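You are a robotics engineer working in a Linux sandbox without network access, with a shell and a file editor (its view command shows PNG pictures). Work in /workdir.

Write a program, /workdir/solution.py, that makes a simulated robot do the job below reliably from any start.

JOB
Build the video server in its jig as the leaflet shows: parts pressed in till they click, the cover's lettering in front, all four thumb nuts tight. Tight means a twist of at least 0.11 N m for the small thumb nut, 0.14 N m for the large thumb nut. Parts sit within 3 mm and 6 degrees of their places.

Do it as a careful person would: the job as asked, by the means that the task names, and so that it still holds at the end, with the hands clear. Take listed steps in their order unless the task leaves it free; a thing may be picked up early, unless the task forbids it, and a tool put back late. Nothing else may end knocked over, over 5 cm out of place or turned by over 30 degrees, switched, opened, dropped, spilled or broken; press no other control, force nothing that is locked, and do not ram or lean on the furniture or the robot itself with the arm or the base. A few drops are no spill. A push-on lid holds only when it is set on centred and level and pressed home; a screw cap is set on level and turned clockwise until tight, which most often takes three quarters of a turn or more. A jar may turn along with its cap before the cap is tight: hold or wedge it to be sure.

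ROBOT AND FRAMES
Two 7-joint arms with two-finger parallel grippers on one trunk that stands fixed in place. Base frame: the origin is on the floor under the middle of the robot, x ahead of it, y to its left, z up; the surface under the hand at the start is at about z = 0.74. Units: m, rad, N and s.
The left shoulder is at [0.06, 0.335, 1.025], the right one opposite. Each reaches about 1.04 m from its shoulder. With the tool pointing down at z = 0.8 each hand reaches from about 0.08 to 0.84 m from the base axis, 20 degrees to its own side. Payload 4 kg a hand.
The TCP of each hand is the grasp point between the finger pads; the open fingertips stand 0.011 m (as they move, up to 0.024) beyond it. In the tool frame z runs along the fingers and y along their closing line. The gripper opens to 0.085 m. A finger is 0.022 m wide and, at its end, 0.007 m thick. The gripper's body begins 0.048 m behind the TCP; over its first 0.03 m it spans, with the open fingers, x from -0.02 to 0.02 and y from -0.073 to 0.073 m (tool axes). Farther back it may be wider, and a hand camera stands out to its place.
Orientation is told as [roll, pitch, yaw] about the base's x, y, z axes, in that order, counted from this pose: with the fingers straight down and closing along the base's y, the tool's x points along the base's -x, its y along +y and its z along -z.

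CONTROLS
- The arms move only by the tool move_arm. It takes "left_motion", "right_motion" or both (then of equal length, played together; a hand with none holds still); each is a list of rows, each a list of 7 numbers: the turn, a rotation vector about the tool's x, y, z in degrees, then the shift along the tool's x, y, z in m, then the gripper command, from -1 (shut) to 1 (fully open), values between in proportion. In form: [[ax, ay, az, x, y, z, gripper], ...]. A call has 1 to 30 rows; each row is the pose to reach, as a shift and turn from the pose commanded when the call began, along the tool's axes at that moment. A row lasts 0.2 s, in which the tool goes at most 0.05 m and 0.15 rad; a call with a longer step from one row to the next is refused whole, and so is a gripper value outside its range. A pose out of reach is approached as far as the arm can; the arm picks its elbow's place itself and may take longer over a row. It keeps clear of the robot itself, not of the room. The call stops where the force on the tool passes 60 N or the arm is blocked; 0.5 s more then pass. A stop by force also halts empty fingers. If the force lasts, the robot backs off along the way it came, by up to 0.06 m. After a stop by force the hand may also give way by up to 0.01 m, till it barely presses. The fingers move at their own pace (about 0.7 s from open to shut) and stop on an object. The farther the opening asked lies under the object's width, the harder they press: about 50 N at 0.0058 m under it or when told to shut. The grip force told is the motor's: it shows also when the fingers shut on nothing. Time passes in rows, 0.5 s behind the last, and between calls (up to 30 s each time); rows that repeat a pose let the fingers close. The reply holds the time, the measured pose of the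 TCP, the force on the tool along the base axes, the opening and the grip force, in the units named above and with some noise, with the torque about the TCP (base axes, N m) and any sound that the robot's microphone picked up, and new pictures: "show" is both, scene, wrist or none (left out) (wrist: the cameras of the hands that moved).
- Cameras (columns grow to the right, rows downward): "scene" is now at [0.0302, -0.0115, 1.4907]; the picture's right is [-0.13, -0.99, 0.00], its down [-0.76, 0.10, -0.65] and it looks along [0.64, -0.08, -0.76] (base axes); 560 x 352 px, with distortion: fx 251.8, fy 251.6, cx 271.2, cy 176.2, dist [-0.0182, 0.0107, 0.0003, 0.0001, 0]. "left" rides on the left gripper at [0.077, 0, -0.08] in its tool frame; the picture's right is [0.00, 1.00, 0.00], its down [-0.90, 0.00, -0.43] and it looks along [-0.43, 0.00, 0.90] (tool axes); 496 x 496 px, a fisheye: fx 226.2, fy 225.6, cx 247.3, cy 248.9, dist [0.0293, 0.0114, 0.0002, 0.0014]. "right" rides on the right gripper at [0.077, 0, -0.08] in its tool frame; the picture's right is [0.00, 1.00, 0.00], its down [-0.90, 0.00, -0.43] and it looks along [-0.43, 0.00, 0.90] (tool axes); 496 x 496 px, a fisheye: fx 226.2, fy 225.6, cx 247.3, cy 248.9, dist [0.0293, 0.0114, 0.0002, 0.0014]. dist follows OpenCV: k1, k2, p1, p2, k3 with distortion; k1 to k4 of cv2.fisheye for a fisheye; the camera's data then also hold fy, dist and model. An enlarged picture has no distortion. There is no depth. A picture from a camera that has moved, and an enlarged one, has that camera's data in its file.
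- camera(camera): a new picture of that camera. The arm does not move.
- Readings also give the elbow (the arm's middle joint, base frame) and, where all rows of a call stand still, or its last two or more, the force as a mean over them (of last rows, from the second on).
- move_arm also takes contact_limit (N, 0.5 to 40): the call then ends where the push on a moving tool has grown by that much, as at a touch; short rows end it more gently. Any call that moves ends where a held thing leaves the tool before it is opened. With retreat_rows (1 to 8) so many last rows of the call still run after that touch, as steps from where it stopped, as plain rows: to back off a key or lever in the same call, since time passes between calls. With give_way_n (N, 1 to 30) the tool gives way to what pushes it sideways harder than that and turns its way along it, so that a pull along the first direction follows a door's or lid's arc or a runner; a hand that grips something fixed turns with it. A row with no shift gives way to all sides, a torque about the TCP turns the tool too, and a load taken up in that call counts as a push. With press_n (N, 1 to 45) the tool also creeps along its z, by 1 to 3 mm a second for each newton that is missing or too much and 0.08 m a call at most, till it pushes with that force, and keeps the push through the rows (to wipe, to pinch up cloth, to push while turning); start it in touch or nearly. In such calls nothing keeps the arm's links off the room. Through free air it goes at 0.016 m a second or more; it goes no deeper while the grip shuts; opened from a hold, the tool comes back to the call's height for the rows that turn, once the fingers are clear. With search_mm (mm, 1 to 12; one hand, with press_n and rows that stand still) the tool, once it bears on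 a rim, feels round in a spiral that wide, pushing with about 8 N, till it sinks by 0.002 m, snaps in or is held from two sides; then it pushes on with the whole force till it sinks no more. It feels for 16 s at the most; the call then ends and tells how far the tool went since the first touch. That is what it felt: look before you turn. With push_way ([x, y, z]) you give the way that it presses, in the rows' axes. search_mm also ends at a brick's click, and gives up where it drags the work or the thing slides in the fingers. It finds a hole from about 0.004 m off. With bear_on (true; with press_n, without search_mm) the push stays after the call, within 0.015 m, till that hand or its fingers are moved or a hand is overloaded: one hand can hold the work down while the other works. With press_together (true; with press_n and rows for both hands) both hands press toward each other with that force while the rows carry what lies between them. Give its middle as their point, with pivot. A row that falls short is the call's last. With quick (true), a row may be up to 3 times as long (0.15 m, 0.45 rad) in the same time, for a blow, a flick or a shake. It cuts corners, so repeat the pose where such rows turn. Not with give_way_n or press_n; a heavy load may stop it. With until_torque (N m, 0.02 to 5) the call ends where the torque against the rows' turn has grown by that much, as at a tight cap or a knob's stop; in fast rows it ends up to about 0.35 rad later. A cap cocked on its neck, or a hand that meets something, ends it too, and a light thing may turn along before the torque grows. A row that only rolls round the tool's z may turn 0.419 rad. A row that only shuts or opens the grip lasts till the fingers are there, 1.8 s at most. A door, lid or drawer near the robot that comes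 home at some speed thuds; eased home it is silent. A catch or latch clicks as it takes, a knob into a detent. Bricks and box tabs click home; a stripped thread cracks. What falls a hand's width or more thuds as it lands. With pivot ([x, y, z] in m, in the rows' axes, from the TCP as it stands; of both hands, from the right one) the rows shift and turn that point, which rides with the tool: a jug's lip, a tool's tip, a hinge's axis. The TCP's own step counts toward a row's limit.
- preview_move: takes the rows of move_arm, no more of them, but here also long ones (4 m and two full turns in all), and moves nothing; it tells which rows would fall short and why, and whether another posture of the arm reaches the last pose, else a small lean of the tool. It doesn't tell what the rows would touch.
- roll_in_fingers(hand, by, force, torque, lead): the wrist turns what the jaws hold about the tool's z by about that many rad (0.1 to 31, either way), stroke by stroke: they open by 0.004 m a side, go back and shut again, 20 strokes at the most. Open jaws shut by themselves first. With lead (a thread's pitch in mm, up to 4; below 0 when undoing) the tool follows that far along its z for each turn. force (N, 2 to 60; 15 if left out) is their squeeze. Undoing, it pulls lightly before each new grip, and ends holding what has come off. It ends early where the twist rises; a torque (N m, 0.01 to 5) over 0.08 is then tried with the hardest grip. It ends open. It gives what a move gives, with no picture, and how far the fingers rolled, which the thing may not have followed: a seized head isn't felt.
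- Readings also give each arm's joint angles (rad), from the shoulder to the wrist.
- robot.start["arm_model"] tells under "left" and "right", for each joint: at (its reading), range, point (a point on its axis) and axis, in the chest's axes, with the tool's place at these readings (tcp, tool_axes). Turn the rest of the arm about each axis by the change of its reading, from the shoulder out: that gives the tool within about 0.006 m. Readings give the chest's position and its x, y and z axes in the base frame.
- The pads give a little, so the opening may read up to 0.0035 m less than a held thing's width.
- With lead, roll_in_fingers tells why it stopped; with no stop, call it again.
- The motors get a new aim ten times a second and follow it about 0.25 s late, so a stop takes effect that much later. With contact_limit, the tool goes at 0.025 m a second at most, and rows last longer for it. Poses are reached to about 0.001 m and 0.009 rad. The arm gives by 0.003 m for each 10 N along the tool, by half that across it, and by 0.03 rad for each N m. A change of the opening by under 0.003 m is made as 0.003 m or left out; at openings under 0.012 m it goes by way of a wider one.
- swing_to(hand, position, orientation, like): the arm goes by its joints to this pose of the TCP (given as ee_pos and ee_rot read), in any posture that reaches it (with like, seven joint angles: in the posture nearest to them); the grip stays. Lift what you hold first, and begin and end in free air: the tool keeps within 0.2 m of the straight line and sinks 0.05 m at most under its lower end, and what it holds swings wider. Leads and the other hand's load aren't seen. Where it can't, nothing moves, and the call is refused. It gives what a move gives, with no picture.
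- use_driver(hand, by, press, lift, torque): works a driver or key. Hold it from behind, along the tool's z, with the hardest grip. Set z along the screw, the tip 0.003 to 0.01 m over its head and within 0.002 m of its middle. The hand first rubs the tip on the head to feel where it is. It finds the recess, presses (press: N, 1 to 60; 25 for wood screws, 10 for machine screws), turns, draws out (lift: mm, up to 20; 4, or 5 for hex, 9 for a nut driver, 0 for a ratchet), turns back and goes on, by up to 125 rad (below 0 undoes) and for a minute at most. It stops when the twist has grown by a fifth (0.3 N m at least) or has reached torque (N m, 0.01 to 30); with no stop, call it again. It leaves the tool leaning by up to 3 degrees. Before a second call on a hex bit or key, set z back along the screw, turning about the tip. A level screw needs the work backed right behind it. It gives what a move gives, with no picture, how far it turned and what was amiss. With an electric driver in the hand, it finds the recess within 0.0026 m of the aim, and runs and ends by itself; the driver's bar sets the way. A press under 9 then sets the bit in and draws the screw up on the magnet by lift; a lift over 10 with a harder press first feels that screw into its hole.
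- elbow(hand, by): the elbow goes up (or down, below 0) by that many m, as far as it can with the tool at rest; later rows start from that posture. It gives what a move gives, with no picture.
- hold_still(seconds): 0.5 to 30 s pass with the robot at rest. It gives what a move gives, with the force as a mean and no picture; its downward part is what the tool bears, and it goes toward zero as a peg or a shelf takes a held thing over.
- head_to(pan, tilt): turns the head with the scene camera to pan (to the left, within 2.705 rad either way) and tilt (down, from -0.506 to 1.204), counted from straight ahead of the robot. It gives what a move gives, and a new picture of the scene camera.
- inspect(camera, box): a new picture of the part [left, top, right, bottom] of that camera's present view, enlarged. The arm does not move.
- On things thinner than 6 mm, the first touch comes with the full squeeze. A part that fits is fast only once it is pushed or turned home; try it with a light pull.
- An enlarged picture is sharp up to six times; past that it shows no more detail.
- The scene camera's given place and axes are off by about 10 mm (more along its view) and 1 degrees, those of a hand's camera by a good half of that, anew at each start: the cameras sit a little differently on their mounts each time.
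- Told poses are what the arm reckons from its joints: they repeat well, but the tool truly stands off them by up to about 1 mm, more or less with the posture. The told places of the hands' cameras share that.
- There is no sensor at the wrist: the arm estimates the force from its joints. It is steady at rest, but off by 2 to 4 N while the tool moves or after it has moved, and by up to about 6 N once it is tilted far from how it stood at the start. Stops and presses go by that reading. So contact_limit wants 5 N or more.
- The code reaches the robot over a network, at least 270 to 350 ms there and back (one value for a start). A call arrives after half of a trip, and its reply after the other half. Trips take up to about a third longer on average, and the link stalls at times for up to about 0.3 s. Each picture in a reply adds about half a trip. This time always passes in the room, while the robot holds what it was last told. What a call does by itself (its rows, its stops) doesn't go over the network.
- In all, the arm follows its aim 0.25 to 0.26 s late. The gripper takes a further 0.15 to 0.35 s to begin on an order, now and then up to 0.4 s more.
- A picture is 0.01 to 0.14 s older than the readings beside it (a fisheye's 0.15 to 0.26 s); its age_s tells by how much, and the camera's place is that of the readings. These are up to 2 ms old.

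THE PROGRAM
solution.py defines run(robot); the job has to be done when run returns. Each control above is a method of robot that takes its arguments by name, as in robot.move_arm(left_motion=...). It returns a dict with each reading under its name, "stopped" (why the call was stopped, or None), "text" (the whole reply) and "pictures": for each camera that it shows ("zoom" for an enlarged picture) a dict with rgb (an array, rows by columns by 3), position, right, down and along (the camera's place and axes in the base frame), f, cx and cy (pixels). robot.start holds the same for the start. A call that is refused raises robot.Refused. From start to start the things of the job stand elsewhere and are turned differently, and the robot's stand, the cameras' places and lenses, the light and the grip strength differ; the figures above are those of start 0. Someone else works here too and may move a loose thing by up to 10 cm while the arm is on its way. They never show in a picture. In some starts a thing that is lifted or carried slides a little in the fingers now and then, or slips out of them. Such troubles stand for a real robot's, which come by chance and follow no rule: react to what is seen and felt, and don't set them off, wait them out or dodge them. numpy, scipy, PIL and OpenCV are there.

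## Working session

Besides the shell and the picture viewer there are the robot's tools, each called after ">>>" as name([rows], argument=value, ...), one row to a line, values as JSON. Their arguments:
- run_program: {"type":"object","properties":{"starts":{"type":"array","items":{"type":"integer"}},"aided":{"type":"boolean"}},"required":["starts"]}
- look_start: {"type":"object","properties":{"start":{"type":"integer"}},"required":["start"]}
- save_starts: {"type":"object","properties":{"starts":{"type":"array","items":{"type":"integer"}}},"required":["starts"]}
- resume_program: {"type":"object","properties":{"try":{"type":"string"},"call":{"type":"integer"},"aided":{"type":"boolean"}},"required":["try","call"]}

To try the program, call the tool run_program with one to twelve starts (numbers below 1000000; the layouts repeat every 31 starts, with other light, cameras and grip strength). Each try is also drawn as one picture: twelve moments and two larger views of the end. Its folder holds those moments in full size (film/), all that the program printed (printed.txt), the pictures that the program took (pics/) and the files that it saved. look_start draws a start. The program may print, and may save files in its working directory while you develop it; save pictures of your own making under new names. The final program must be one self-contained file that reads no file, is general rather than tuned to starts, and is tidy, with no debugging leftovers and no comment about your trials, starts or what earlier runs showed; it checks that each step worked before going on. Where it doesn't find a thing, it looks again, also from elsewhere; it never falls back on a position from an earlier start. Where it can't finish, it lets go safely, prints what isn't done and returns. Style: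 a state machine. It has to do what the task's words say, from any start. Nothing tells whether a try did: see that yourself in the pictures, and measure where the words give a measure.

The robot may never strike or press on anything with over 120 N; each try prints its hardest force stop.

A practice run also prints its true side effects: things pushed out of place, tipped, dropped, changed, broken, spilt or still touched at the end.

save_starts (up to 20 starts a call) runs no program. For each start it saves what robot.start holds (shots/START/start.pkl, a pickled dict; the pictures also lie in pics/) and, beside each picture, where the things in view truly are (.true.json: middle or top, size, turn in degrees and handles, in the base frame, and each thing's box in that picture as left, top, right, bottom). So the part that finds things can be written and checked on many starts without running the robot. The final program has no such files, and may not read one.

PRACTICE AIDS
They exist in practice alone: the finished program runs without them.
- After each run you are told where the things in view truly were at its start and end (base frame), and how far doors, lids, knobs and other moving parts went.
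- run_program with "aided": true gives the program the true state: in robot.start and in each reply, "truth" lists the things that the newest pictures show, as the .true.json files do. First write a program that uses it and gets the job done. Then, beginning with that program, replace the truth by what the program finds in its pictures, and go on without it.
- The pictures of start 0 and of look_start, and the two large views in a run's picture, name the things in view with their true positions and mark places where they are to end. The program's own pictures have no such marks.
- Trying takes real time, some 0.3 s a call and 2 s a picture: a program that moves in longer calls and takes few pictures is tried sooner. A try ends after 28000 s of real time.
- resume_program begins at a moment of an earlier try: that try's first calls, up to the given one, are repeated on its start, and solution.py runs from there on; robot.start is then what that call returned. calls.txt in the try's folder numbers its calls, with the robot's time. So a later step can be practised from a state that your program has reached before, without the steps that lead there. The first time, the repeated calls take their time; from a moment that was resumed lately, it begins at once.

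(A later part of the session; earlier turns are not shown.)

```bash
cd /workdir; cat src/a_geom.py src/b_solid.py src/c_cam.py src/d_parts.py
```

```text
"""Builds the video server in its jig, in the order of the leaflet.

Every part is a small solid model. The hand cameras find a part by its colours and
measure it by fitting the model's edges to enlarged pictures. Grasps are chosen from
a few per part by reach and clearance. A state machine takes each part through
find, grip, carry, seat and check, and goes back a state wherever a check fails.
"""
import functools
import math

import cv2
import numpy as np
from scipy.optimize import least_squares
from scipy.spatial.transform import Rotation

MM = 0.001
UP = np.array([0.0, 0.0, 1.0])
TOOL_DOWN = np.diag([-1.0, 1.0, -1.0])


# ---------------------------------------------------------------- poses

def unit(v):
    v = np.asarray(v, float)
    return v / (np.linalg.norm(v, axis=-1, keepdims=True) + 1e-20)


def turn(vector):
    return Rotation.from_rotvec(vector).as_matrix()


def turn_of(matrix):
    return Rotation.from_matrix(matrix[:3, :3]).as_rotvec()


def pose(position=(0, 0, 0), rotation=None):
    T = np.eye(4)
    T[:3, 3] = position
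    if rotation is not None:
        T[:3, :3] = rotation
    return T


def spin(angle, axis=UP):
    return pose(rotation=turn(np.asarray(axis, float) * angle))


def inverse(T):
    return pose(-T[:3, :3].T @ T[:3, 3], T[:3, :3].T)


def apply(T, points):
    return np.asarray(points, float) @ T[:3, :3].T + T[:3, 3]


def shifted(T, shift):
    """The pose moved along the base's axes."""
    return pose(T[:3, 3] + shift, T[:3, :3])


def nudged(T, step):
    """The pose shifted by step[:3] and turned about its own origin by step[3:], in base axes."""
    return pose(T[:3, 3] + step[:3], turn(step[3:]) @ T[:3, :3])


def offset(T, reference):
    """The step that nudged() needs to bring reference to T."""
    return np.r_[T[:3, 3] - reference[:3, 3], turn_of(T[:3, :3] @ reference[:3, :3].T)]


def gap(A, B):
    """Distance and angle between two poses."""
    step = offset(A, B)
    return np.linalg.norm(step[:3]), np.linalg.norm(step[3:])


def wrap(angle):
    return (angle + math.pi) % (2 * math.pi) - math.pi


def swing_between(a, b):
    """Rotation vector of the shortest turn from direction a to direction b."""
    axis = np.cross(a, b)
    return unit(axis + [1e-9, 0, 0]) * math.atan2(np.linalg.norm(axis), np.dot(a, b))


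def tool_rotation(yaw, lean=(0, 0, 0)):
    return turn(lean) @ turn(UP * yaw) @ TOOL_DOWN


def yaw_and_lean(T):
    lean = swing_between(-UP, T[:3, 2])
    flat = turn(-lean) @ T[:3, :3] @ TOOL_DOWN
    return math.atan2(flat[1, 0], flat[0, 0]), lean


# ---------------------------------------------------------------- solids

class Solid:
    """Boxes and upright cylinders, each with its own axes and a paint."""

    FIELDS = ('centre', 'half', 'axes', 'round', 'paint')

    def __init__(self, centre, half, axes, round, paint):
        self.centre, self.half, self.axes, self.round, self.paint = centre, half, axes, round, paint

    def __add__(self, other):
        return join([self, other])

    def __getitem__(self, chosen):
        return Solid(*(getattr(self, field)[chosen] for field in self.FIELDS))

    def __len__(self):
        return len(self.centre)

    def at(self, T):
        return Solid(apply(T, self.centre), self.half, T[:3, :3] @ self.axes, self.round, self.paint)

    def corners(self):
        signs = np.array([[x, y, z] for x in (-1, 1) for y in (-1, 1) for z in (-1, 1)])
        return (self.centre[:, None] + (signs * self.half[:, None]) @ self.axes.transpose(0, 2, 1)).reshape(-1, 3)

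    def extent(self, normals):
        """How far each piece reaches from its centre along each of its own row of normals."""
        reach = np.abs(normals @ self.axes) * self.half[:, None]
        flat = np.where(self.round[:, None], np.hypot(reach[..., 0], reach[..., 1]), reach[..., 0] + reach[..., 1])
        return flat + reach[..., 2]

    def clearance(self, other, enough=0.03):
        """The least distance to the other solid, by separating axes; below 0 where they overlap."""
        mine, theirs = (np.einsum('mij,mj->mi', np.abs(s.axes), s.half) for s in (self, other))
        close = np.abs(self.centre[:, None] - other.centre) < mine[:, None] + theirs + enough
        first, second = np.nonzero(close.all(2))
        if not len(first):
            return enough
        a, b = self[first], other[second]
        apart = (b.centre - a.centre)[:, None]
        axes_a, axes_b = a.axes.transpose(0, 2, 1), b.axes.transpose(0, 2, 1)
        crossed = np.cross(axes_a[:, :, None], axes_b[:, None]).reshape(-1, 9, 3)
        normals = unit(np.concatenate([axes_a, axes_b, crossed, apart, apart * [1, 1, 0]], 1) + 1e-7)
        spaces = np.abs((normals * apart).sum(2)) - a.extent(normals) - b.extent(normals)
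        return min(enough, spaces.max(1).min())

    def cast(self, origin, rays):
        """For each ray the distance to the first piece, that piece (-1 for none) and its normal."""
        depth, piece, normal = np.full(len(rays), np.inf), np.full(len(rays), -1), np.zeros((len(rays), 3))
        toward = self.centre - origin
        miss = np.square(toward).sum(1) - np.square(rays @ toward.T)
        ray, hit = np.nonzero(miss < np.square(self.half).sum(1))
        start = np.einsum('mi,mij->mj', -toward, self.axes)[hit]
        way = np.einsum('ni,nij->nj', rays[ray], self.axes[hit]) + 1e-12
        half, is_round = self.half[hit], self.round[hit]
        enter, leave = (-np.sign(way) * half - start) / way, (np.sign(way) * half - start) / way
        a, b = np.square(way[:, :2]).sum(1), (way[:, :2] * start[:, :2]).sum(1)
        room = b ** 2 - a * (np.square(start[:, :2]).sum(1) - half[:, 0] ** 2)
        root = np.sqrt(np.maximum(room, 0))
        enter[is_round, :2] = ((-b - root) / a)[is_round, None]
        leave[is_round, :2] = ((-b + root) / a)[is_round, None]
        first = enter.max(1)
        met = np.nonzero((first < leave.min(1)) & (first > 0))[0]
        met = met[np.argsort(-first[met])]
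        face = enter[met].argmax(1)
        local = -np.sign(way[met]) * np.eye(3)[face]
        curved = is_round[met] & (face < 2)
        local[curved] = unit((start[met] + first[met, None] * way[met]) * [1, 1, 0])[curved]
        depth[ray[met]], piece[ray[met]] = first[met], hit[met]
        normal[ray[met]] = np.einsum('nij,nj->ni', self.axes[hit[met]], local)
        return depth, piece, normal

    def edges(self, eye, spacing):
        """Points along the edges and outlines, with their directions and their pieces."""
        points, ways, owners = [], [], []
        for index, (centre, half, axes) in enumerate(zip(self.centre, self.half, self.axes)):
            local, lines = (eye - centre) @ axes, []
            facing = np.abs(local) > half
            if self.round[index]:
                angles = np.linspace(0, 2 * math.pi, max(12, int(6.3 * half[0] / spacing)), endpoint=False)
                ring = np.stack([np.cos(angles), np.sin(angles), 0 * angles], 1)
                for end in (1, -1) if half[2] > 0.2 * MM else (np.sign(local[2]),):
                    lines.append((ring * half + end * half * UP, np.cross(UP, ring)))
                away = max(math.hypot(local[0], local[1]), half[0])
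                for angle in math.atan2(local[1], local[0]) + np.array([-1, 1]) * math.acos(half[0] / away):
                    lines.append(_line(half * [math.cos(angle), math.sin(angle), 0], 2, half[2], spacing))
            else:
                for along, (a, b) in enumerate(((1, 2), (0, 2), (0, 1))):
                    for side_a, side_b in ((1, 1), (1, -1), (-1, 1), (-1, -1)):
                        faces = [k for k, side in ((a, side_a), (b, side_b)) if facing[k] and local[k] * side > 0]
                        if any(half[a + b - k] > 0.2 * MM for k in faces):
                            middle = np.zeros(3)
                            middle[[a, b]] = side_a * half[a], side_b * half[b]
                            lines.append(_line(middle, along, half[along], spacing))
            for where, way in lines:
                points.append(centre + where @ axes.T)
                ways.append(way @ axes.T)
                owners.append(np.full(len(where), index))
        return np.concatenate(points), np.concatenate(ways), np.concatenate(owners)


def _line(middle, along, half, spacing):
    count = int(2 * half / spacing + 0.4)
    way = np.tile(np.eye(3)[along], (count, 1))
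    return middle + way * ((np.arange(count) + 0.5) / max(count, 1) * 2 - 1)[:, None] * half, way


def join(solids):
    solids = list(solids)
    return Solid(*(np.concatenate([getattr(s, field) for s in solids]) for field in Solid.FIELDS))


def box(paint, x, y, size_x, size_y, bottom, top, is_round=False):
    """All measures of the models are in mm."""
    return Solid(np.array([[x, y, (bottom + top) / 2]]) * MM, np.array([[size_x, size_y, top - bottom]]) * MM / 2,
                 np.eye(3)[None], np.array([is_round]), np.array([paint], dtype='U8'))


def rod(paint, x, y, diameter, bottom, top):
    return box(paint, x, y, diameter, diameter, bottom, top, True)


def frame(paint, x, y, size_x, size_y, wall, bottom, top):
    """Four walls round an opening of this size."""
    return join([box(paint, x + s * (size_x + wall) / 2, y, wall, size_y + 2 * wall, bottom, top) for s in (-1, 1)]
                + [box(paint, x, y + s * (size_y + wall) / 2, size_x, wall, bottom, top) for s in (-1, 1)])


# ---------------------------------------------------------------- pictures

def camera_pose(data):
    axes = np.array([data['right'], data['down'], data['along']], float).T
    return pose(data['position'], Rotation.from_matrix(axes).as_matrix())


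class View:
    """An enlarged picture, which is a pinhole view, with the hand as it stood."""

    def __init__(self, data, told, tool=None, hand=None, cast=1.0):
        self.rgb = np.asarray(data['rgb'])
        self.f, self.centre = data['f'], np.array([data['cx'], data['cy']], float)
        self.pose, self.told, self.tool, self.hand, self.cast = told, told, tool, hand, cast
        self.size = np.array(self.rgb.shape[1::-1])
        self._smoothed = {}

    def smooth(self, width):
        width = round(width * 2 + 0.4) / 2
        if width not in self._smoothed:
            self._smoothed[width] = cv2.GaussianBlur(self.rgb.astype(np.float32), (0, 0), width)
        return self._smoothed[width]

    def project(self, points):
        local = (np.asarray(points) - self.pose[:3, 3]) @ self.pose[:3, :3]
        return self.centre + self.f * local[..., :2] / np.maximum(local[..., 2:], 1e-3)

    def rays(self, pixels):
        flat = (np.asarray(pixels, float) - self.centre) / self.f
        return unit(np.concatenate([flat, np.ones_like(flat[..., :1])], -1) @ self.pose[:3, :3].T)

    def on_level(self, pixels, z):
        rays = self.rays(pixels)
        return self.pose[:3, 3] + rays * (z - self.pose[2, 3]) / np.minimum(rays[..., 2:], -0.02)

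    def holds(self, pixels, border=2):
        return np.all((pixels >= border) & (pixels <= self.size - 1 - border), axis=-1)



# ---------------------------------------------------------------- the kit and the gripper

def spot(x, y, z):
    return pose(np.array([x, y, z]) * MM)


def both(make):
    return make(1) + make(-1)


class Kind:
    """A kind of part, modelled as it stands in the server, with the origin under its middle.

    turns: in how many ways round it fits. grips: boxes with the axis along which the jaws may close on them.
    rests: the part's own directions that may point up when it lies loose.
    """

    def __init__(self, name, solid, turns=1, grips=(), rests=((0, 0, 1),)):
        self.name, self.solid, self.turns, self.grips = name, solid, turns, grips
        self.rests = np.array(rests, float)
        corners = solid.corners()
        self.middle = (corners.min(0) + corners.max(0)) / 2
        self.size = np.ptp(corners, axis=0)
        self.radius = np.linalg.norm(self.size) / 2

    def alike(self, T):
        """The poses that count the same as T."""
        return [T @ spin(2 * math.pi * k / self.turns) for k in range(self.turns)]

    def habit(self, T):
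        """How much likelier than others this way to lie is: the first of the rests is the usual one."""
        return 0.12 * (abs(T[2, :3] @ self.rests[0]) if self.rests[0, 2] == 0 else max(T[2, 2], 0)) ** 4

    def apart(self, A, B):
        """Distance and angle between two poses of the part."""
        return min((gap(T @ pose(self.middle), B @ pose(self.middle)) for T in self.alike(A)), key=lambda g: g[1])


def grip(axis, *measures):
    return axis, box('plain', *measures)


ON_X, ON_Y, UPRIGHT, UPSIDE_DOWN = (1, 0, 0), (0, 1, 0), (0, 0, 1), (0, 0, -1)
STUDS = ((-32, 70), (32, -6))
POSTS = ((0, 100), (0, -100))
STANDOFFS = ((-42, 25), (-38, -10), (-8, -8), (-4, 35), (8, 76), (38, 80)) + STUDS
CHIPS = ((-44, 48, 6, 8), (-18, 48, 6, 6), (-32, 0, 4, 14), (-8, -31, 14, 6), (26, -24, 8, 8), (26, -6, 6, 10),
         (26, 12, 6, 12), (44, -52, 6, 6))
CORNERS = ((16, 16), (16, -16), (-16, 16), (-16, -16))

CHASSIS = Kind('chassis', join(
    [box('plain', 0, 0, 120, 220, 0, 3), frame('steel', 0, 0, 108.6, 208.4, 2.4, 3, 9),
     frame('cream', 0, 0, 123, 223, 4.35, 0, 2.8), box('plain', 0, -35, 60, 2, 3, 9), box('plain', 0, -91, 60, 2, 3, 9)]
    + [rod('brass', x, y, 9.5, 3, 10) for x, y in STANDOFFS] + [rod('steel', x, y, 5, 10, 21) for x, y in STUDS]
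    + [rod('steel', x, y, 7.25, 3, 86.2) + rod('steel', x, y, 5, 86.2, 96.6) for x, y in POSTS]))

BOARD = Kind('main board', join(
    [box('green', 0, 0, 100, 114, 0, 1.6), frame('black', -42, -14, 3.4, 68.7, 2.5, 1.6, 8.1),
     frame('cream', -8, -43, 36.7, 6.6, 2.5, 1.6, 8.2), frame('white', 8, 41, 29, 17, 2.5, 1.6, 6.5),
     frame('black', -4, 0, 41, 41, 2.5, 1.6, 8), box('steel', -4, 0, 27.7, 27.7, 1.6, 3.5),
     box('steel', 42, 18, 15.6, 63.7, 1.6, 15.7)]
    + [rod('brass', x, y - 35, 10, 1.6, 1.65) + rod('hole', x, y - 35, 5.5, 1.6, 1.7) for x, y in STUDS]
    + [box('black', *chip, 1.6, 2.4) for chip in CHIPS]),
    grips=[grip(axis, 42, 18, 16, 64, 1.6, 15.6) for axis in (0, 1)]
    + [grip(axis, -4, 0, 46, 46, 1.6, 8) for axis in (0, 1)])


def thumb_nut(name, paint, width, height):
    solid = join([rod(paint, 0, 0, width + 0.85, 2.5, height - 0.6), rod(paint, 0, 0, width - 0.55, height - 0.6, height),
                  rod(paint, 0, 0, 10, 0, 2.5), rod('hole', 0, 0, 5, -0.05, height + 0.05)])
    return Kind(name, solid, turns=12, grips=[grip(1, 0, 0, 6, width, 2.5, height)], rests=[UPRIGHT, UPSIDE_DOWN, ON_X])


SMALL_NUT, LARGE_NUT = thumb_nut('small thumb nut', 'brass', 15, 11), thumb_nut('large thumb nut', 'steel', 18, 12)

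POWER = Kind('power block', join([box('yellow', 0, 0, 32, 20, 6, 26), box('black', 0, 0, 28, 16, 0, 6),
                                  both(lambda s: box('black', 9 * s, 0, 1.2, 20.1, 6, 26.05))]),
             turns=2, grips=[grip(axis, 0, 0, 32, 20, 6, 26) for axis in (0, 1)],
             rests=[ON_Y, UPRIGHT, ON_X, UPSIDE_DOWN])

CARD = Kind('network card', join([box('blue', 0, 0, 44, 1.7, 8, 40), box('black', 0, 0, 36, 5.8, 0, 8),
                                  box('black', 0, 0, 33.8, 10, 20.1, 36.9)]
                                 + [box('black', x, 0, 6, 3.8, 11, 16) for x in (-12, 0, 12)]),
            turns=2, grips=[grip(1, 0, 0, 34, 10, 20, 37), grip(0, 0, 0, 44, 1.7, 8, 40)], rests=[ON_Y, UPRIGHT])

MEMORY = Kind('memory module', join([box('green', 0, 0, 1.2, 68, 0, 30)]
                                    + [box('black', 0, y, 3.1, 12, 9, 26.5) for y in (-24, -8, 8, 24)]),
              turns=2, grips=[grip(0, 0, 0, 3, 60, 9, 27), grip(1, 0, 0, 1.2, 68, 0, 30)], rests=[UPRIGHT, ON_X])

SINK = Kind('heat sink', join([box('steel', 0, 0, 40, 40, 0, 20)]
                              + [box('hole', 0, y, 40.1, 1.6, 3.4, 20.05) for y in np.linspace(-17.6, 17.6, 12)]
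                              + [rod('steel', x, y, 3.4, 20, 25) for x, y in CORNERS]),
            turns=2, grips=[grip(axis, 0, 0, 40, 40, 0, 20) for axis in (0, 1)], rests=[UPRIGHT, ON_X, ON_Y])

FAN = Kind('cooling fan', join([box('black', 0, 0, 40, 40, 0, 10), rod('hole', 0, 0, 35, 10, 10.05),
                                rod('cream', 0, 0, 12, 10, 10.1)]
                               + [rod('hole', x, y, 4.5, -0.05, 10.05) for x, y in CORNERS]),
           turns=4, grips=[grip(1, 0, 0, 40, 40, 0, 10)], rests=[UPRIGHT, UPSIDE_DOWN, ON_X])

CAGE = Kind('disk cage', join([box('teal', 0, 0, 107, 51.7, 0, 4.7), box('teal', 0, 0, 107, 14.2, 4.7, 30),
                               both(lambda s: box('teal', 0, 24.35 * s, 107, 3, 4.7, 30)),
                               both(lambda s: box('teal', 51.9 * s, 0, 3.2, 51.7, 4.7, 30))]),
            turns=2, grips=[grip(1, 0, 0, 107, 52, 0, 30)], rests=[UPRIGHT, ON_Y])

DISK = Kind('small disk', box('steel', 0, 0, 100, 15, 0, 70) + box('black', 0, 0, 60, 15, 70, 70.1),
            turns=2, grips=[grip(1, 0, 0, 100, 15, 0, 70), grip(2, 0, 0, 100, 15, 0, 70)], rests=[UPRIGHT, ON_Y])

COVER = Kind('server cover', join(
    [box('black', 0, 0, 120, 220, 0, 86), box('black', 0, 0, 14.5, 82, 103, 112.5),
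     both(lambda s: box('black', 0, 33 * s, 10, 8, 86, 103) + rod('hole', 0, 100 * s, 6.6, 86, 86.05))]
    + [box('hole', x, y, 26, 2.2, 86, 86.05) for x in (-31, 31) for y in range(11, 66, 6)]),
    grips=[grip(0, 0, 0, 14, 80, 103, 113)])

MAT = box('mat', 75, 0, 310, 740, -8, 0)
TABLE = box('table', 75, 0, 1200, 2000, -50, -8)
LEAFLET = box('print', 0, 0, 10, 520, 0, 335).at(spot(245, 0, -10) @ spin(0.62, ON_Y))
HOLDERS = join([frame('cream', 55, 180, 5, 71, 2.4, 0, 9), frame('cream', 43.5, 260, 37.3, 6.6, 3, 0, 7)]
               + [frame('cream', 155, y, 103.4, 18.6, 2.4, 0, 7) for y in (-260, -320)]
               + [box('cream', 150, y, 80, 6, 0, 10) for y in (5, 55)])
FIXTURES = join([TABLE, MAT, LEAFLET, HOLDERS])


def link(start, end, thickness, width):
    """A bar of the gripper's linkage, between two points (y, z) of the tool's frame."""
    (y0, z0), (y1, z1) = start, end
    length = math.hypot(y1 - y0, z1 - z0)
    bar = box('hand', 0, 0, width, thickness, -0.4 * thickness, length + 0.4 * thickness)
    return bar.at(spot(0, y0, z0) @ spin(math.atan2(y0 - y1, z1 - z0), ON_X))


def tip_depth(opening):
    """How far the fingertips stand beyond the TCP."""
    return 11 * MM + 0.93 * (math.sqrt(57.15 ** 2 - (opening / MM / 2 - 4.7) ** 2) - 42.86) * MM


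GRIPPER_BODY = join([box('hand', 0, 0, 40, 50, -62, -48), box('hand', 0, 0, 42, 84, -90, -62),
                     rod('hand', 0, 0, 78, -125, -88), box('hand', -43, 0, 26, 40, -125, -78),
                     box('hand', 85, 0, 40, 44, -125, -88), box('hand', 62, 0, 50, 92, -180, -122),
                     rod('hand', 0, 0, 96, -340, -125)])


@functools.lru_cache(maxsize=256)
def gripper(opening):
    """The hand in the tool's frame."""
    side, tip = opening / MM / 2, tip_depth(opening) / MM
    pivot, joint = (side + 8.5, tip - 43), (side + 25.5, tip - 49.5)
    crank = np.interp(side, [0, 22, 42.5], [57, 63, 63.5]), np.interp(side, [0, 22, 42.5], [-63, -74, -86])
    finger = join([box('hand', 0, side + 3.5, 22, 7, tip - 37.5, tip),
                   box('hand', 0, side + 10, 14, 7, tip - 45, tip - 6.5), link(pivot, joint, 13, 27),
                   link((13.2, -77), pivot, 12.5, 37), link(joint, crank, 13, 27), link((31, -83), crank, 14, 12)])
    return join([finger, finger.at(spin(math.pi)), GRIPPER_BODY])
```

```bash
cd /workdir; cat src/e_fit.py src/f_find.py
```

```text
# ---------------------------------------------------------------- fitting models to pictures

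COLOURS = dict(mat=(124, 142, 155), table=(185, 173, 149), green=(55, 120, 70), black=(50, 48, 48), hole=(12, 12, 12),
               cream=(190, 180, 160), white=(215, 210, 205), brass=(200, 160, 60), yellow=(225, 175, 50),
               blue=(55, 80, 150), teal=(45, 105, 105), steel=(150, 147, 140))
TINT_FIRST = np.eye(3) - 0.75 / 3


def expected_step(a, b):
    """Which way the colour changes from paint a to paint b; zero where gloss leaves that open."""
    if a == b or a not in COLOURS or b not in COLOURS:
        return np.zeros(3)
    if 'steel' in (a, b) and not {a, b} & {'hole', 'brass', 'green', 'teal'}:
        return np.zeros(3)
    return unit(np.subtract(COLOURS[b], COLOURS[a]) @ TINT_FIRST)


def sample(image, pixels):
    flat = pixels.reshape(len(pixels), -1, 2).astype(np.float32)
    values = cv2.remap(image, flat[..., 0], flat[..., 1], cv2.INTER_LINEAR, borderMode=cv2.BORDER_REPLICATE)
    return values.reshape(pixels.shape[:-1] + image.shape[2:])


class Outline:
    """The edges of a model that a view shows, and the steps of colour found across them."""

    def __init__(self, view, solid, T, others=None, spacing=6.0):
        self.view, eye = view, view.pose[:3, 3]
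        placed = solid.at(T)
        pixel = np.linalg.norm(placed.centre.mean(0) - eye) / view.f
        points, ways, owners = placed.edges(eye, spacing * pixel)
        pixels = view.project(points)
        along = view.project(points + ways * MM) - pixels
        keep = view.holds(pixels, 4) & (np.linalg.norm(along, axis=1) > 0.25 * MM / pixel)
        points, ways, owners, pixels = points[keep], ways[keep], owners[keep], pixels[keep]
        across = unit(along[keep])[:, ::-1] * [1, -1]
        scene = placed if others is None else placed + others
        rays = view.rays(np.concatenate([pixels - 0.5 * across, pixels + 0.5 * across]))
        depth, piece, normal = (a.reshape(2, len(points), *a.shape[1:]) for a in scene.cast(eye, rays))
        paint = np.where(piece < 0, 'none', scene.paint[piece])
        ahead = np.linalg.norm(points - eye, axis=1) - depth
        own = ((piece == owners) & (np.abs(ahead) < 6 * pixel)).any(0) & (ahead < 6 * pixel).all(0)
        differs = (paint[0] != paint[1]) | ((normal[0] * normal[1]).sum(1) < 0.8) | (ahead.min(0) < -3 * MM)
        keep = own & differs & (paint != 'hand').all(0) & (placed.paint[owners] != 'plain')
        home = inverse(T)
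        self.points, self.ways = apply(home, points[keep]), ways[keep] @ home[:3, :3].T
        self.paints, self.owners = paint[:, keep].T, owners[keep]
        self.pixels, self.across = pixels[keep], across[keep]
        pairs, which = np.unique(self.paints, axis=0, return_inverse=True)
        self.expected = np.array([expected_step(a, b) for a, b in pairs]).reshape(-1, 3)[which.ravel()]

    def __len__(self):
        return len(self.points)

    def search(self, seen, reach):
        """Looks for steps of colour up to reach pixels to each side, the model standing at seen before the camera."""
        self.pixels = self.locate(seen)
        along = unit(self.locate(seen, self.ways * MM) - self.pixels)
        self.across = along[:, ::-1] * [1, -1]
        stride = max(1.0, reach / 12)
        steps = np.arange(-math.ceil(reach / stride) - 2, math.ceil(reach / stride) + 3) * stride
        grid = (self.pixels[:, None, None] + steps[:, None, None] * self.across[:, None, None]
                + np.array([-2, 0, 2])[:, None] * along[:, None, None])
        colours = sample(self.view.smooth(0.8 * stride), grid).mean(2)
        change = colours[:, 2:] - colours[:, :-2]
        slope = np.linalg.norm(change, axis=2)
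        before, middle, after = slope[:, :-2], slope[:, 1:-1], slope[:, 2:]
        contrast = middle / (colours[:, 2:-2].mean(2) + 25)
        weight = np.where((middle >= before) & (middle > after), contrast ** 2 / (contrast ** 2 + 0.1 ** 2), 0)
        weight *= np.clip(1 + 2.5 * (unit(change[:, 1:-1] @ TINT_FIRST) * self.expected[:, None]).sum(2), 0.05, 1)
        place = steps[2:-2] + 0.5 * stride * (before - after) / np.minimum(before - 2 * middle + after, -1e-6)
        best = np.argsort(-weight, axis=1)[:, :5]
        self.found = np.clip(np.take_along_axis(place, best, 1), -2 * reach, 2 * reach)
        self.weight = np.take_along_axis(weight, best, 1) * self.view.holds(self.pixels)[:, None]

    def locate(self, seen, shift=0.0):
        local = apply(seen, self.points + shift)
        return self.view.centre + self.view.f * local[:, :2] / np.maximum(local[:, 2:], 1e-3)

    def misfit(self, seen, spread):
        """For each point: how far the picture's edge lies off, and how much that counts."""
        apart = self.found - ((self.locate(seen) - self.pixels) * self.across).sum(1)[:, None]
        share = self.weight * np.exp(-0.5 * (apart / spread) ** 2)
        total = share.sum(1) + 1e-9
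        return (share * apart).sum(1) / total, total / (total + 0.25), share.max(1)

    def slopes(self, seen):
        """How the points move across their edges as the model is nudged in the camera's axes."""
        local = apply(seen, self.points)
        depth = np.maximum(local[:, 2:], 1e-3)
        push = self.view.f / depth * np.c_[self.across, -(self.across * local[:, :2] / depth).sum(1)]
        return np.c_[push, np.cross(local - seen[:3, 3], push)]


def adjust(terms, spreads, reach):
    """Least squares on edges. A term is (view, solid, others, place): place(x) gives the poses of camera and
    model for the unknowns x, which start at 0 and have these spreads. Returns x and the share of edges met."""
    spreads = np.asarray(spreads, float)
    x = np.zeros(len(spreads))

    def seen(place, x):
        camera, T = place(x)
        return inverse(camera) @ T

    widths = [reach / 2.2 ** k for k in range(6) if reach / 2.2 ** k > 0.7 * MM] + [0.5 * MM]
    for width in widths:
        outlines = []
        for view, solid, others, place in terms:
            view.pose, T = place(x)
            scale = view.f / np.linalg.norm(T[:3, 3] - view.pose[:3, 3])
            outline = Outline(view, solid, T, others, 6.0 if width < MM else 10.0)
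            if len(outline) >= 8:
                outline.search(seen(place, x), max(4.0, 1.3 * width * scale))
                outlines.append((outline, place, max(1.0, 0.5 * width * scale)))
        if not outlines:
            return x, 0.0
        for shrink in (1.0, 1.0, 0.8, 0.8, 0.6, 0.6):
            matrix, vector = np.diag(1 / spreads ** 2), -x / spreads ** 2
            for outline, place, spread in outlines:
                now = seen(place, x)
                apart, trust, _ = outline.misfit(now, max(0.9, spread * shrink))
                chain = np.stack([offset(seen(place, x + step), now) for step in np.eye(len(x)) * 1e-6], 1) / 1e-6
                slopes = outline.slopes(now) @ chain
                trust = trust * min(1.0, 100 / len(outline)) / spread ** 2
                matrix += slopes.T @ (slopes * trust[:, None])
                vector += slopes.T @ (trust * apart)
            x = x + np.linalg.solve(matrix, vector)
    for view, _, _, place in terms:
        view.pose = place(x)[0]
    met = [outline.misfit(seen(place, x), 1.3 * spread)[2] for outline, place, spread in outlines]
    return x, float(np.concatenate(met).mean())



# ---------------------------------------------------------------- finding models by their colours

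# For each paint, ranges of tone: mean and spread of log brightness, of red against blue, and of green.
TONES = dict(
    mat=[(5.02, -0.21, 0.02, 0.21, 0.05, 0.02), (4.6, -0.15, 0.02, 0.3, 0.07, 0.025)],
    table=[(5.19, 0.19, 0.03, 0.21, 0.05, 0.02), (4.8, 0.24, 0.04, 0.3, 0.07, 0.025)],
    green=[(4.72, -0.06, 0.30, 0.30, 0.07, 0.11), (4.43, -0.17, 0.56, 0.25, 0.08, 0.09)],
    black=[(3.7, -0.02, 0.01, 0.45, 0.12, 0.04), (4.45, 0.03, 0.0, 0.3, 0.06, 0.025)],
    hole=[(4.2, 0.01, 0.0, 0.8, 0.10, 0.03)],
    cream=[(5.09, 0.10, 0.02, 0.35, 0.06, 0.02)],
    white=[(5.2, 0.05, 0.03, 0.5, 0.07, 0.04)],
    brass=[(5.63, 0.03, 0.03, 0.2, 0.11, 0.04), (5.46, 0.55, 0.19, 0.19, 0.22, 0.05),
           (4.7, 0.85, 0.17, 0.48, 0.18, 0.04)],
    yellow=[(4.68, 1.0, 0.23, 0.37, 0.17, 0.06), (5.14, 0.79, 0.18, 0.2, 0.14, 0.04)],
    blue=[(4.65, -0.52, -0.09, 0.3, 0.14, 0.025), (5.06, -0.27, -0.05, 0.16, 0.06, 0.02)],
    teal=[(4.4, -0.3, 0.11, 0.4, 0.11, 0.04), (4.06, -0.49, 0.19, 0.38, 0.08, 0.05)],
    steel=[(4.62, 0.0, 0.02, 0.35, 0.13, 0.025), (5.42, 0.01, 0.0, 0.31, 0.06, 0.02)])
PAINTS = list(TONES)


def tone(rgb):
    red, green, blue = np.moveaxis(rgb, -1, 0)
    light = (red + green + blue) / 3 + 15
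    return np.stack([np.log(light), (red - blue) / light, (green - (red + blue) / 2) / light], -1)


def likelihood(tones, paint):
    """Log likelihood of these tones for a paint, against tones of any sort."""
    ranges = [-0.5 * np.square((tones - t[:3]) / t[3:]).sum(-1) - np.log(np.prod(t[3:]) / 0.03)
              for t in np.float32(TONES[paint])]
    return np.max(ranges, 0)


def pixel_grid(low, high, count):
    us, vs = (np.linspace(a, b, 2 * count + 1)[1::2] for a, b in zip(low, high))
    return np.stack(np.meshgrid(us, vs), -1).reshape(-1, 2)


def paints_seen(view, solid, count=62):
    """The paint that the solid shows at each cell of a coarse grid over the view."""
    piece = solid.cast(view.pose[:3, 3], view.rays(pixel_grid((0, 0), view.size, count)))[1]
    return np.where(piece < 0, 'none', solid.paint[piece]).reshape(count, count)


def colour_cast(view, seen, ground):
    """The factors that give the mat or the table its usual colour, in a view that shows mostly it there."""
    coarse = cv2.resize(view.rgb, seen.shape, interpolation=cv2.INTER_AREA)
    return np.array(COLOURS[ground]) / (np.median(coarse[seen == ground], 0) + 1)


def balanced(view, seen):
    """The picture at half size, without its camera's cast, as bright as mat and table usually are."""
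    image = np.float32(cv2.resize(view.rgb, None, fx=0.5, fy=0.5, interpolation=cv2.INTER_AREA) * view.cast)
    tones = tone(cv2.resize(image, seen.shape, interpolation=cv2.INTER_AREA))
    excess = []
    for ground in ('mat', 'table'):
        usual = tone(np.array(COLOURS[ground], float))
        excess += list(tones[(seen == ground) & (np.abs(tones[..., 1] - usual[1]) < 0.08), 0] - usual[0])
    return image * np.float32(math.exp(-np.median(excess))) if len(excess) > 60 else image


class Evidence:
    """For each paint, how much better it explains each pixel of a view than the known things do."""

    def __init__(self, view, known):
        self.view, self.known, self._edges = view, known, {}
        seen = paints_seen(view, known)
        tones = tone(balanced(view, seen))
        maps = np.stack([likelihood(tones, paint) for paint in PAINTS])

        def region(paint):
            wide = cv2.dilate(np.uint8(seen == paint), np.ones((3, 3), np.uint8))
            return cv2.resize(wide, tones.shape[1::-1], interpolation=cv2.INTER_NEAREST) > 0

        explained = np.maximum(np.max([maps[PAINTS.index(paint)] for paint in ('mat', 'table')], 0) - 3, -1.0)
        for paint in set(seen.ravel()):
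            shown = {'plain': 'steel'}.get(paint, paint)
            if shown in PAINTS:
                explained = np.where(region(paint), np.maximum(explained, maps[PAINTS.index(shown)]), explained)
        self.maps = np.tanh((maps - explained) / 3) * ~(region('hand') | region('print'))

    def edges(self, slack):
        if slack not in self._edges:
            self._edges[slack] = edge_maps(self.view, slack)
        return self._edges[slack]

    def of(self, solid):
        return self.maps[[PAINTS.index(paint) for paint in set(solid.paint) & set(PAINTS)]].max(0)

    def score(self, solid, shifts, rim):
        """Summed evidence for the solid at each of these shifts, and the area that it rests on."""
        view, eye = self.view, self.view.pose[:3, 3]
        outline = view.project(solid.corners())
        border = 0.12 * np.ptp(outline, axis=0).mean()
        low, high = outline.min(0) - border, outline.max(0) + border
        rays = view.rays(pixel_grid(low, high, 20))
        depth, piece, _ = solid.cast(eye, rays)
        inside = piece >= 0
        if not inside.any():
            return np.zeros(len(shifts)), 0.0
        around = (cv2.dilate(np.uint8(inside).reshape(20, 20), np.ones((5, 5), np.uint8)).ravel() > 0) & ~inside
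        depth[around] = depth[inside].mean()
        used = inside | around
        paints = np.array([PAINTS.index({'plain': 'steel'}.get(paint, paint)) for paint in solid.paint])
        pixels = view.project(eye + rays[used] * depth[used, None] + shifts[:, None])
        u, v = np.moveaxis(np.clip(pixels, 0, view.size - 1).astype(int) // 2, -1, 0)
        values = np.where(inside[used], self.maps[paints[piece[used]], v, u], rim[v, u]) * view.holds(pixels)
        area = np.prod(high - low) / 400 * (depth[inside].mean() / view.f) ** 2
        return values.sum(1) * area, inside.sum() * area


def scan(evidences, solid, guesses, span, step):
    """Slides each guess over its level. Returns (summed evidence, mean evidence, pose), the best first."""
    steps = np.arange(-round(span / step), round(span / step) + 1) * step
    shifts = np.stack(np.meshgrid(steps, steps, [0.0]), -1).reshape(-1, 3)
    rims = [-0.5 * np.maximum(evidence.of(solid), 0) for evidence in evidences]
    results = []
    for T in guesses:
        totals, areas = zip(*(evidence.score(solid.at(T), shifts, rim) for evidence, rim in zip(evidences, rims)))
        total = np.sum(totals, 0)
        results.append((total.max(), total.max() / (sum(areas) + 1e-9), shifted(T, shifts[total.argmax()])))
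    return sorted(results, key=lambda result: -result[0])


def edge_maps(view, slack):
    """For eight directions, how plain an edge of that direction is within slack pixels of each pixel."""
    image = view.smooth(1.0)
    across, down = (cv2.Sobel(image, cv2.CV_32F, *order, scale=0.25) for order in ((1, 0), (0, 1)))
    xx, xy, yy = (across * across).sum(2), (across * down).sum(2), (down * down).sum(2)
    power = (xx + yy) / (image.mean(2) + 25) ** 2
    strength, angle = power / (power + 0.12 ** 2), np.arctan2(2 * xy, xx - yy)
    kernel = np.ones((2 * slack + 1,) * 2, np.uint8)
    return np.stack([cv2.dilate(strength * np.maximum(np.cos(angle - k * math.pi / 4), 0) ** 2, kernel)
                     for k in range(8)])


def snap(evidences, solid, T, span, swing, step=2 * MM):
    """Slides and turns the solid a little over its level till its edges meet the most edges of the pictures.

    Returns the share that they meet there, and that pose."""
    steps = np.arange(-round(span / step), round(span / step) + 1) * step
    shifts = np.stack(np.meshgrid(steps, steps, [0.0]), -1).reshape(-1, 1, 3)
    middle = solid.at(T).corners().mean(0)
    turning = math.ceil(swing * np.linalg.norm((solid.at(T).corners() - middle)[:, :2], axis=1).max() / step)
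    turns = [pose(middle) @ spin(a) @ pose(-middle) @ T for a in np.linspace(-swing, swing, 2 * turning + 1)]
    totals, count = np.zeros((len(turns), len(shifts))), 1
    for evidence in evidences:
        view = evidence.view
        outline = Outline(view, solid, T, evidence.known, 8.0)
        if len(outline):
            maps = evidence.edges(round(0.5 * step * view.f / np.linalg.norm(middle - view.pose[:3, 3])))
            bins = np.round(np.arctan2(*outline.across.T[::-1]) * 8 / math.pi).astype(int) % 8
            count += len(outline)
            every = slice(None, None, 1 + len(outline) // 250)
            for total, turned in zip(totals, turns):
                pixels = view.project(apply(turned, outline.points[every]) + shifts)
                u, v = np.moveaxis(np.clip(pixels + 0.5, 0, view.size - 1).astype(int), -1, 0)
                total += (maps[bins[every], v, u] * view.holds(pixels)).sum(1) * every.step
    best_turn, best_shift = np.unravel_index(totals.argmax(), totals.shape)
    return totals.max() / count, shifted(turns[best_turn], shifts[best_shift, 0])


LEVEL = (0.005, 0.005, 0.001, 0.005, 0.005, 0.1)
LOOSE = (0.005, 0.005, 0.005, 0.2, 0.2, 0.1)


def fit(views, solid, T, others, reach, spreads, pivot=None):
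    """How large a share of the solid's edges the views show, and its pose near T at which they do.

    The spreads tell how far it may shift along and turn about the pivot's axes. Each camera has play along its
    line of sight, so that a thing which looks a little too large is not taken to be nearer."""
    corners = solid.at(T).corners()
    if pivot is None:
        pivot = pose(corners.mean(0))

    def placed(x):
        return pivot @ nudged(np.eye(4), x[:6]) @ inverse(pivot) @ T

    def term(index, view):
        sight = pivot[:3, 3] - view.told[:3, 3]
        axes = turn(swing_between(UP, unit(sight)))
        across = 0.3 * MM if len(views) > 1 else 0.01 * MM
        along = np.linalg.norm(sight) * 0.5 * MM / min(0.1, np.ptp(corners, axis=0).max())
        play = axes * [across, across, along]
        return (view, solid, others + view.hand,
                lambda x: (shifted(view.told, play @ x[6 + 3 * index:9 + 3 * index]), placed(x)))

    x, share = adjust([term(*pair) for pair in enumerate(views)], [*spreads] + [1.0] * 3 * len(views), reach)
    for view in views:
        view.pose = view.told
    return share, placed(x)


def ground_under(known, place, radius):
    """Points of the highest known surfaces round this place."""
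    eye = np.array([place[0], place[1], 5.0])
    rays = unit(np.c_[pixel_grid(eye[:2] - radius, eye[:2] + radius, 15), np.full(225, place[2])] - eye)
    return eye + rays * np.minimum(known.cast(eye, rays)[0], 5.0)[:, None]


def supports(known, kind, place):
    """Frames on which a part may lie at this place: a level one, and a sloping one where the ground has a step."""
    level = np.r_[place[:2], ground_under(known, place, 0.3 * kind.size[:2].min())[:, 2].max()]
    ground = ground_under(known, place, 0.7 * kind.radius) - level
    ground = ground[np.abs(ground[:, 2]) < 15 * MM]
    if len(ground) < 20 or np.ptp(ground[:, 2]) < 2 * MM:
        return [pose(level)]
    *slope, height = np.linalg.lstsq(np.c_[ground[:, :2], np.ones(len(ground))], ground[:, 2], rcond=None)[0]
    normal = unit(np.r_[np.negative(slope), 1.0])
    return [pose(level), pose(level + UP * (height + 2 * MM), turn(swing_between(UP, normal)))]


def laid(kind, up, yaw):
    """The pose of a part that lies on the origin with one of its own directions up."""
    rotation = turn(UP * yaw) @ turn(swing_between(up, UP))
    middle, lowest = rotation @ kind.middle, (kind.solid.corners() @ rotation[2]).min()
    return pose(-np.array([middle[0], middle[1], lowest]), rotation)


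def seeds(evidences, kind, count):
    """Places where the pictures show the most of the part's colours that nothing known explains."""
    peaks = []
    for evidence in evidences:
        view, eye = evidence.view, evidence.view.pose[:3, 3]
        reach = evidence.known.cast(eye, view.pose[None, :3, 2])[0][0]
        width = max(1.5, 0.2 * kind.radius * view.f / reach)
        blurred = cv2.GaussianBlur(np.maximum(evidence.of(kind.solid[:1]), 0), (0, 0), width)
        tops = (blurred == cv2.dilate(blurred, np.ones((int(3 * width) | 1,) * 2, np.uint8))) & (blurred > 0.04)
        for v, u in zip(*np.nonzero(tops)):
            ray = view.rays([[2 * u + 0.5, 2 * v + 0.5]])
            depth = evidence.known.cast(eye, ray)[0][0]
            if depth < 1:
                peaks.append((blurred[v, u], eye + ray[0] * (depth + 0.5 * kind.size[2] / ray[0, 2])))
    places = []
    for _, place in sorted(peaks, key=lambda peak: -peak[0]):
        if all(np.linalg.norm((place - other)[:2]) > 0.7 * kind.radius for other in places):
            places.append(place)
    return places[:count]


def guesses_at(evidences, kind, known, place):
    """For each way in which the part may lie at this place, the poses that its colours suit best."""
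    step = np.clip(8 * MM / kind.radius, 0.1, 0.35)
    grounds = supports(known, kind, place)
    for ground in grounds:
        for up in kind.rests:
            lies = [ground @ laid(kind, up, yaw)
                    for yaw in np.arange(0, 2 * math.pi / (kind.turns if up[2] else 1), step)]
            chosen = []
            for total, _, T in scan(evidences, kind.solid, lies, 0.6 * kind.radius, 0.1 * kind.radius):
                if len(chosen) < (4 if kind.turns == 1 else 2) and all(kind.apart(T, U)[1] > 0.6 for U in chosen):
                    chosen.append(T)
                    yield total / len(evidences), T, len(grounds) > 1, ground is grounds[0]


def detect(evidences, kind, known, places):
    """Fits of the part at these places, as (merit, share of edges met, pose), the best first."""
    def merit(near, share, T, level):
        return share + 0.5 * scan(near, kind.solid, [T], 0, MM)[0][1] + kind.habit(T) - 0.05 * (not level)

    guesses = []
    for place in places:
        near = [e for e in evidences if e.view.holds(e.view.project(place), -0.3 * kind.radius * e.view.f / 0.3)]
        near = sorted(near, key=lambda e: np.linalg.norm(e.view.project(place) - e.view.size / 2))[:3]
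        if near:
            guesses += [(near, *guess) for guess in guesses_at(near, kind, known, place)]
    rough = []
    for near, _, T, uneven, level in sorted(guesses, key=lambda guess: -guess[1] * (1 + 5 * kind.habit(guess[2])))[:14]:
        share, T = snap(near, kind.solid, T, max(4 * MM, 0.12 * kind.radius), 0.15, np.clip(kind.radius / 25, MM, 2 * MM))
        rough.append((merit(near, share, T, level), near, T, uneven, level))
    results = []
    for _, near, T, uneven, level in sorted(rough, key=lambda entry: -entry[0])[:4]:
        views = [e.view for e in near]
        share, T = fit(views, kind.solid, T, known, 2.5 * MM, LEVEL) if level else (0.0, T)
        if uneven:
            loose = fit(views, kind.solid, T, known, 5 * MM, LOOSE)
            if loose[0] > share + 0.08:
                share, T = loose
        results.append((merit(near, share, T, level), share, T))
    return sorted(results, key=lambda result: -result[0])
```

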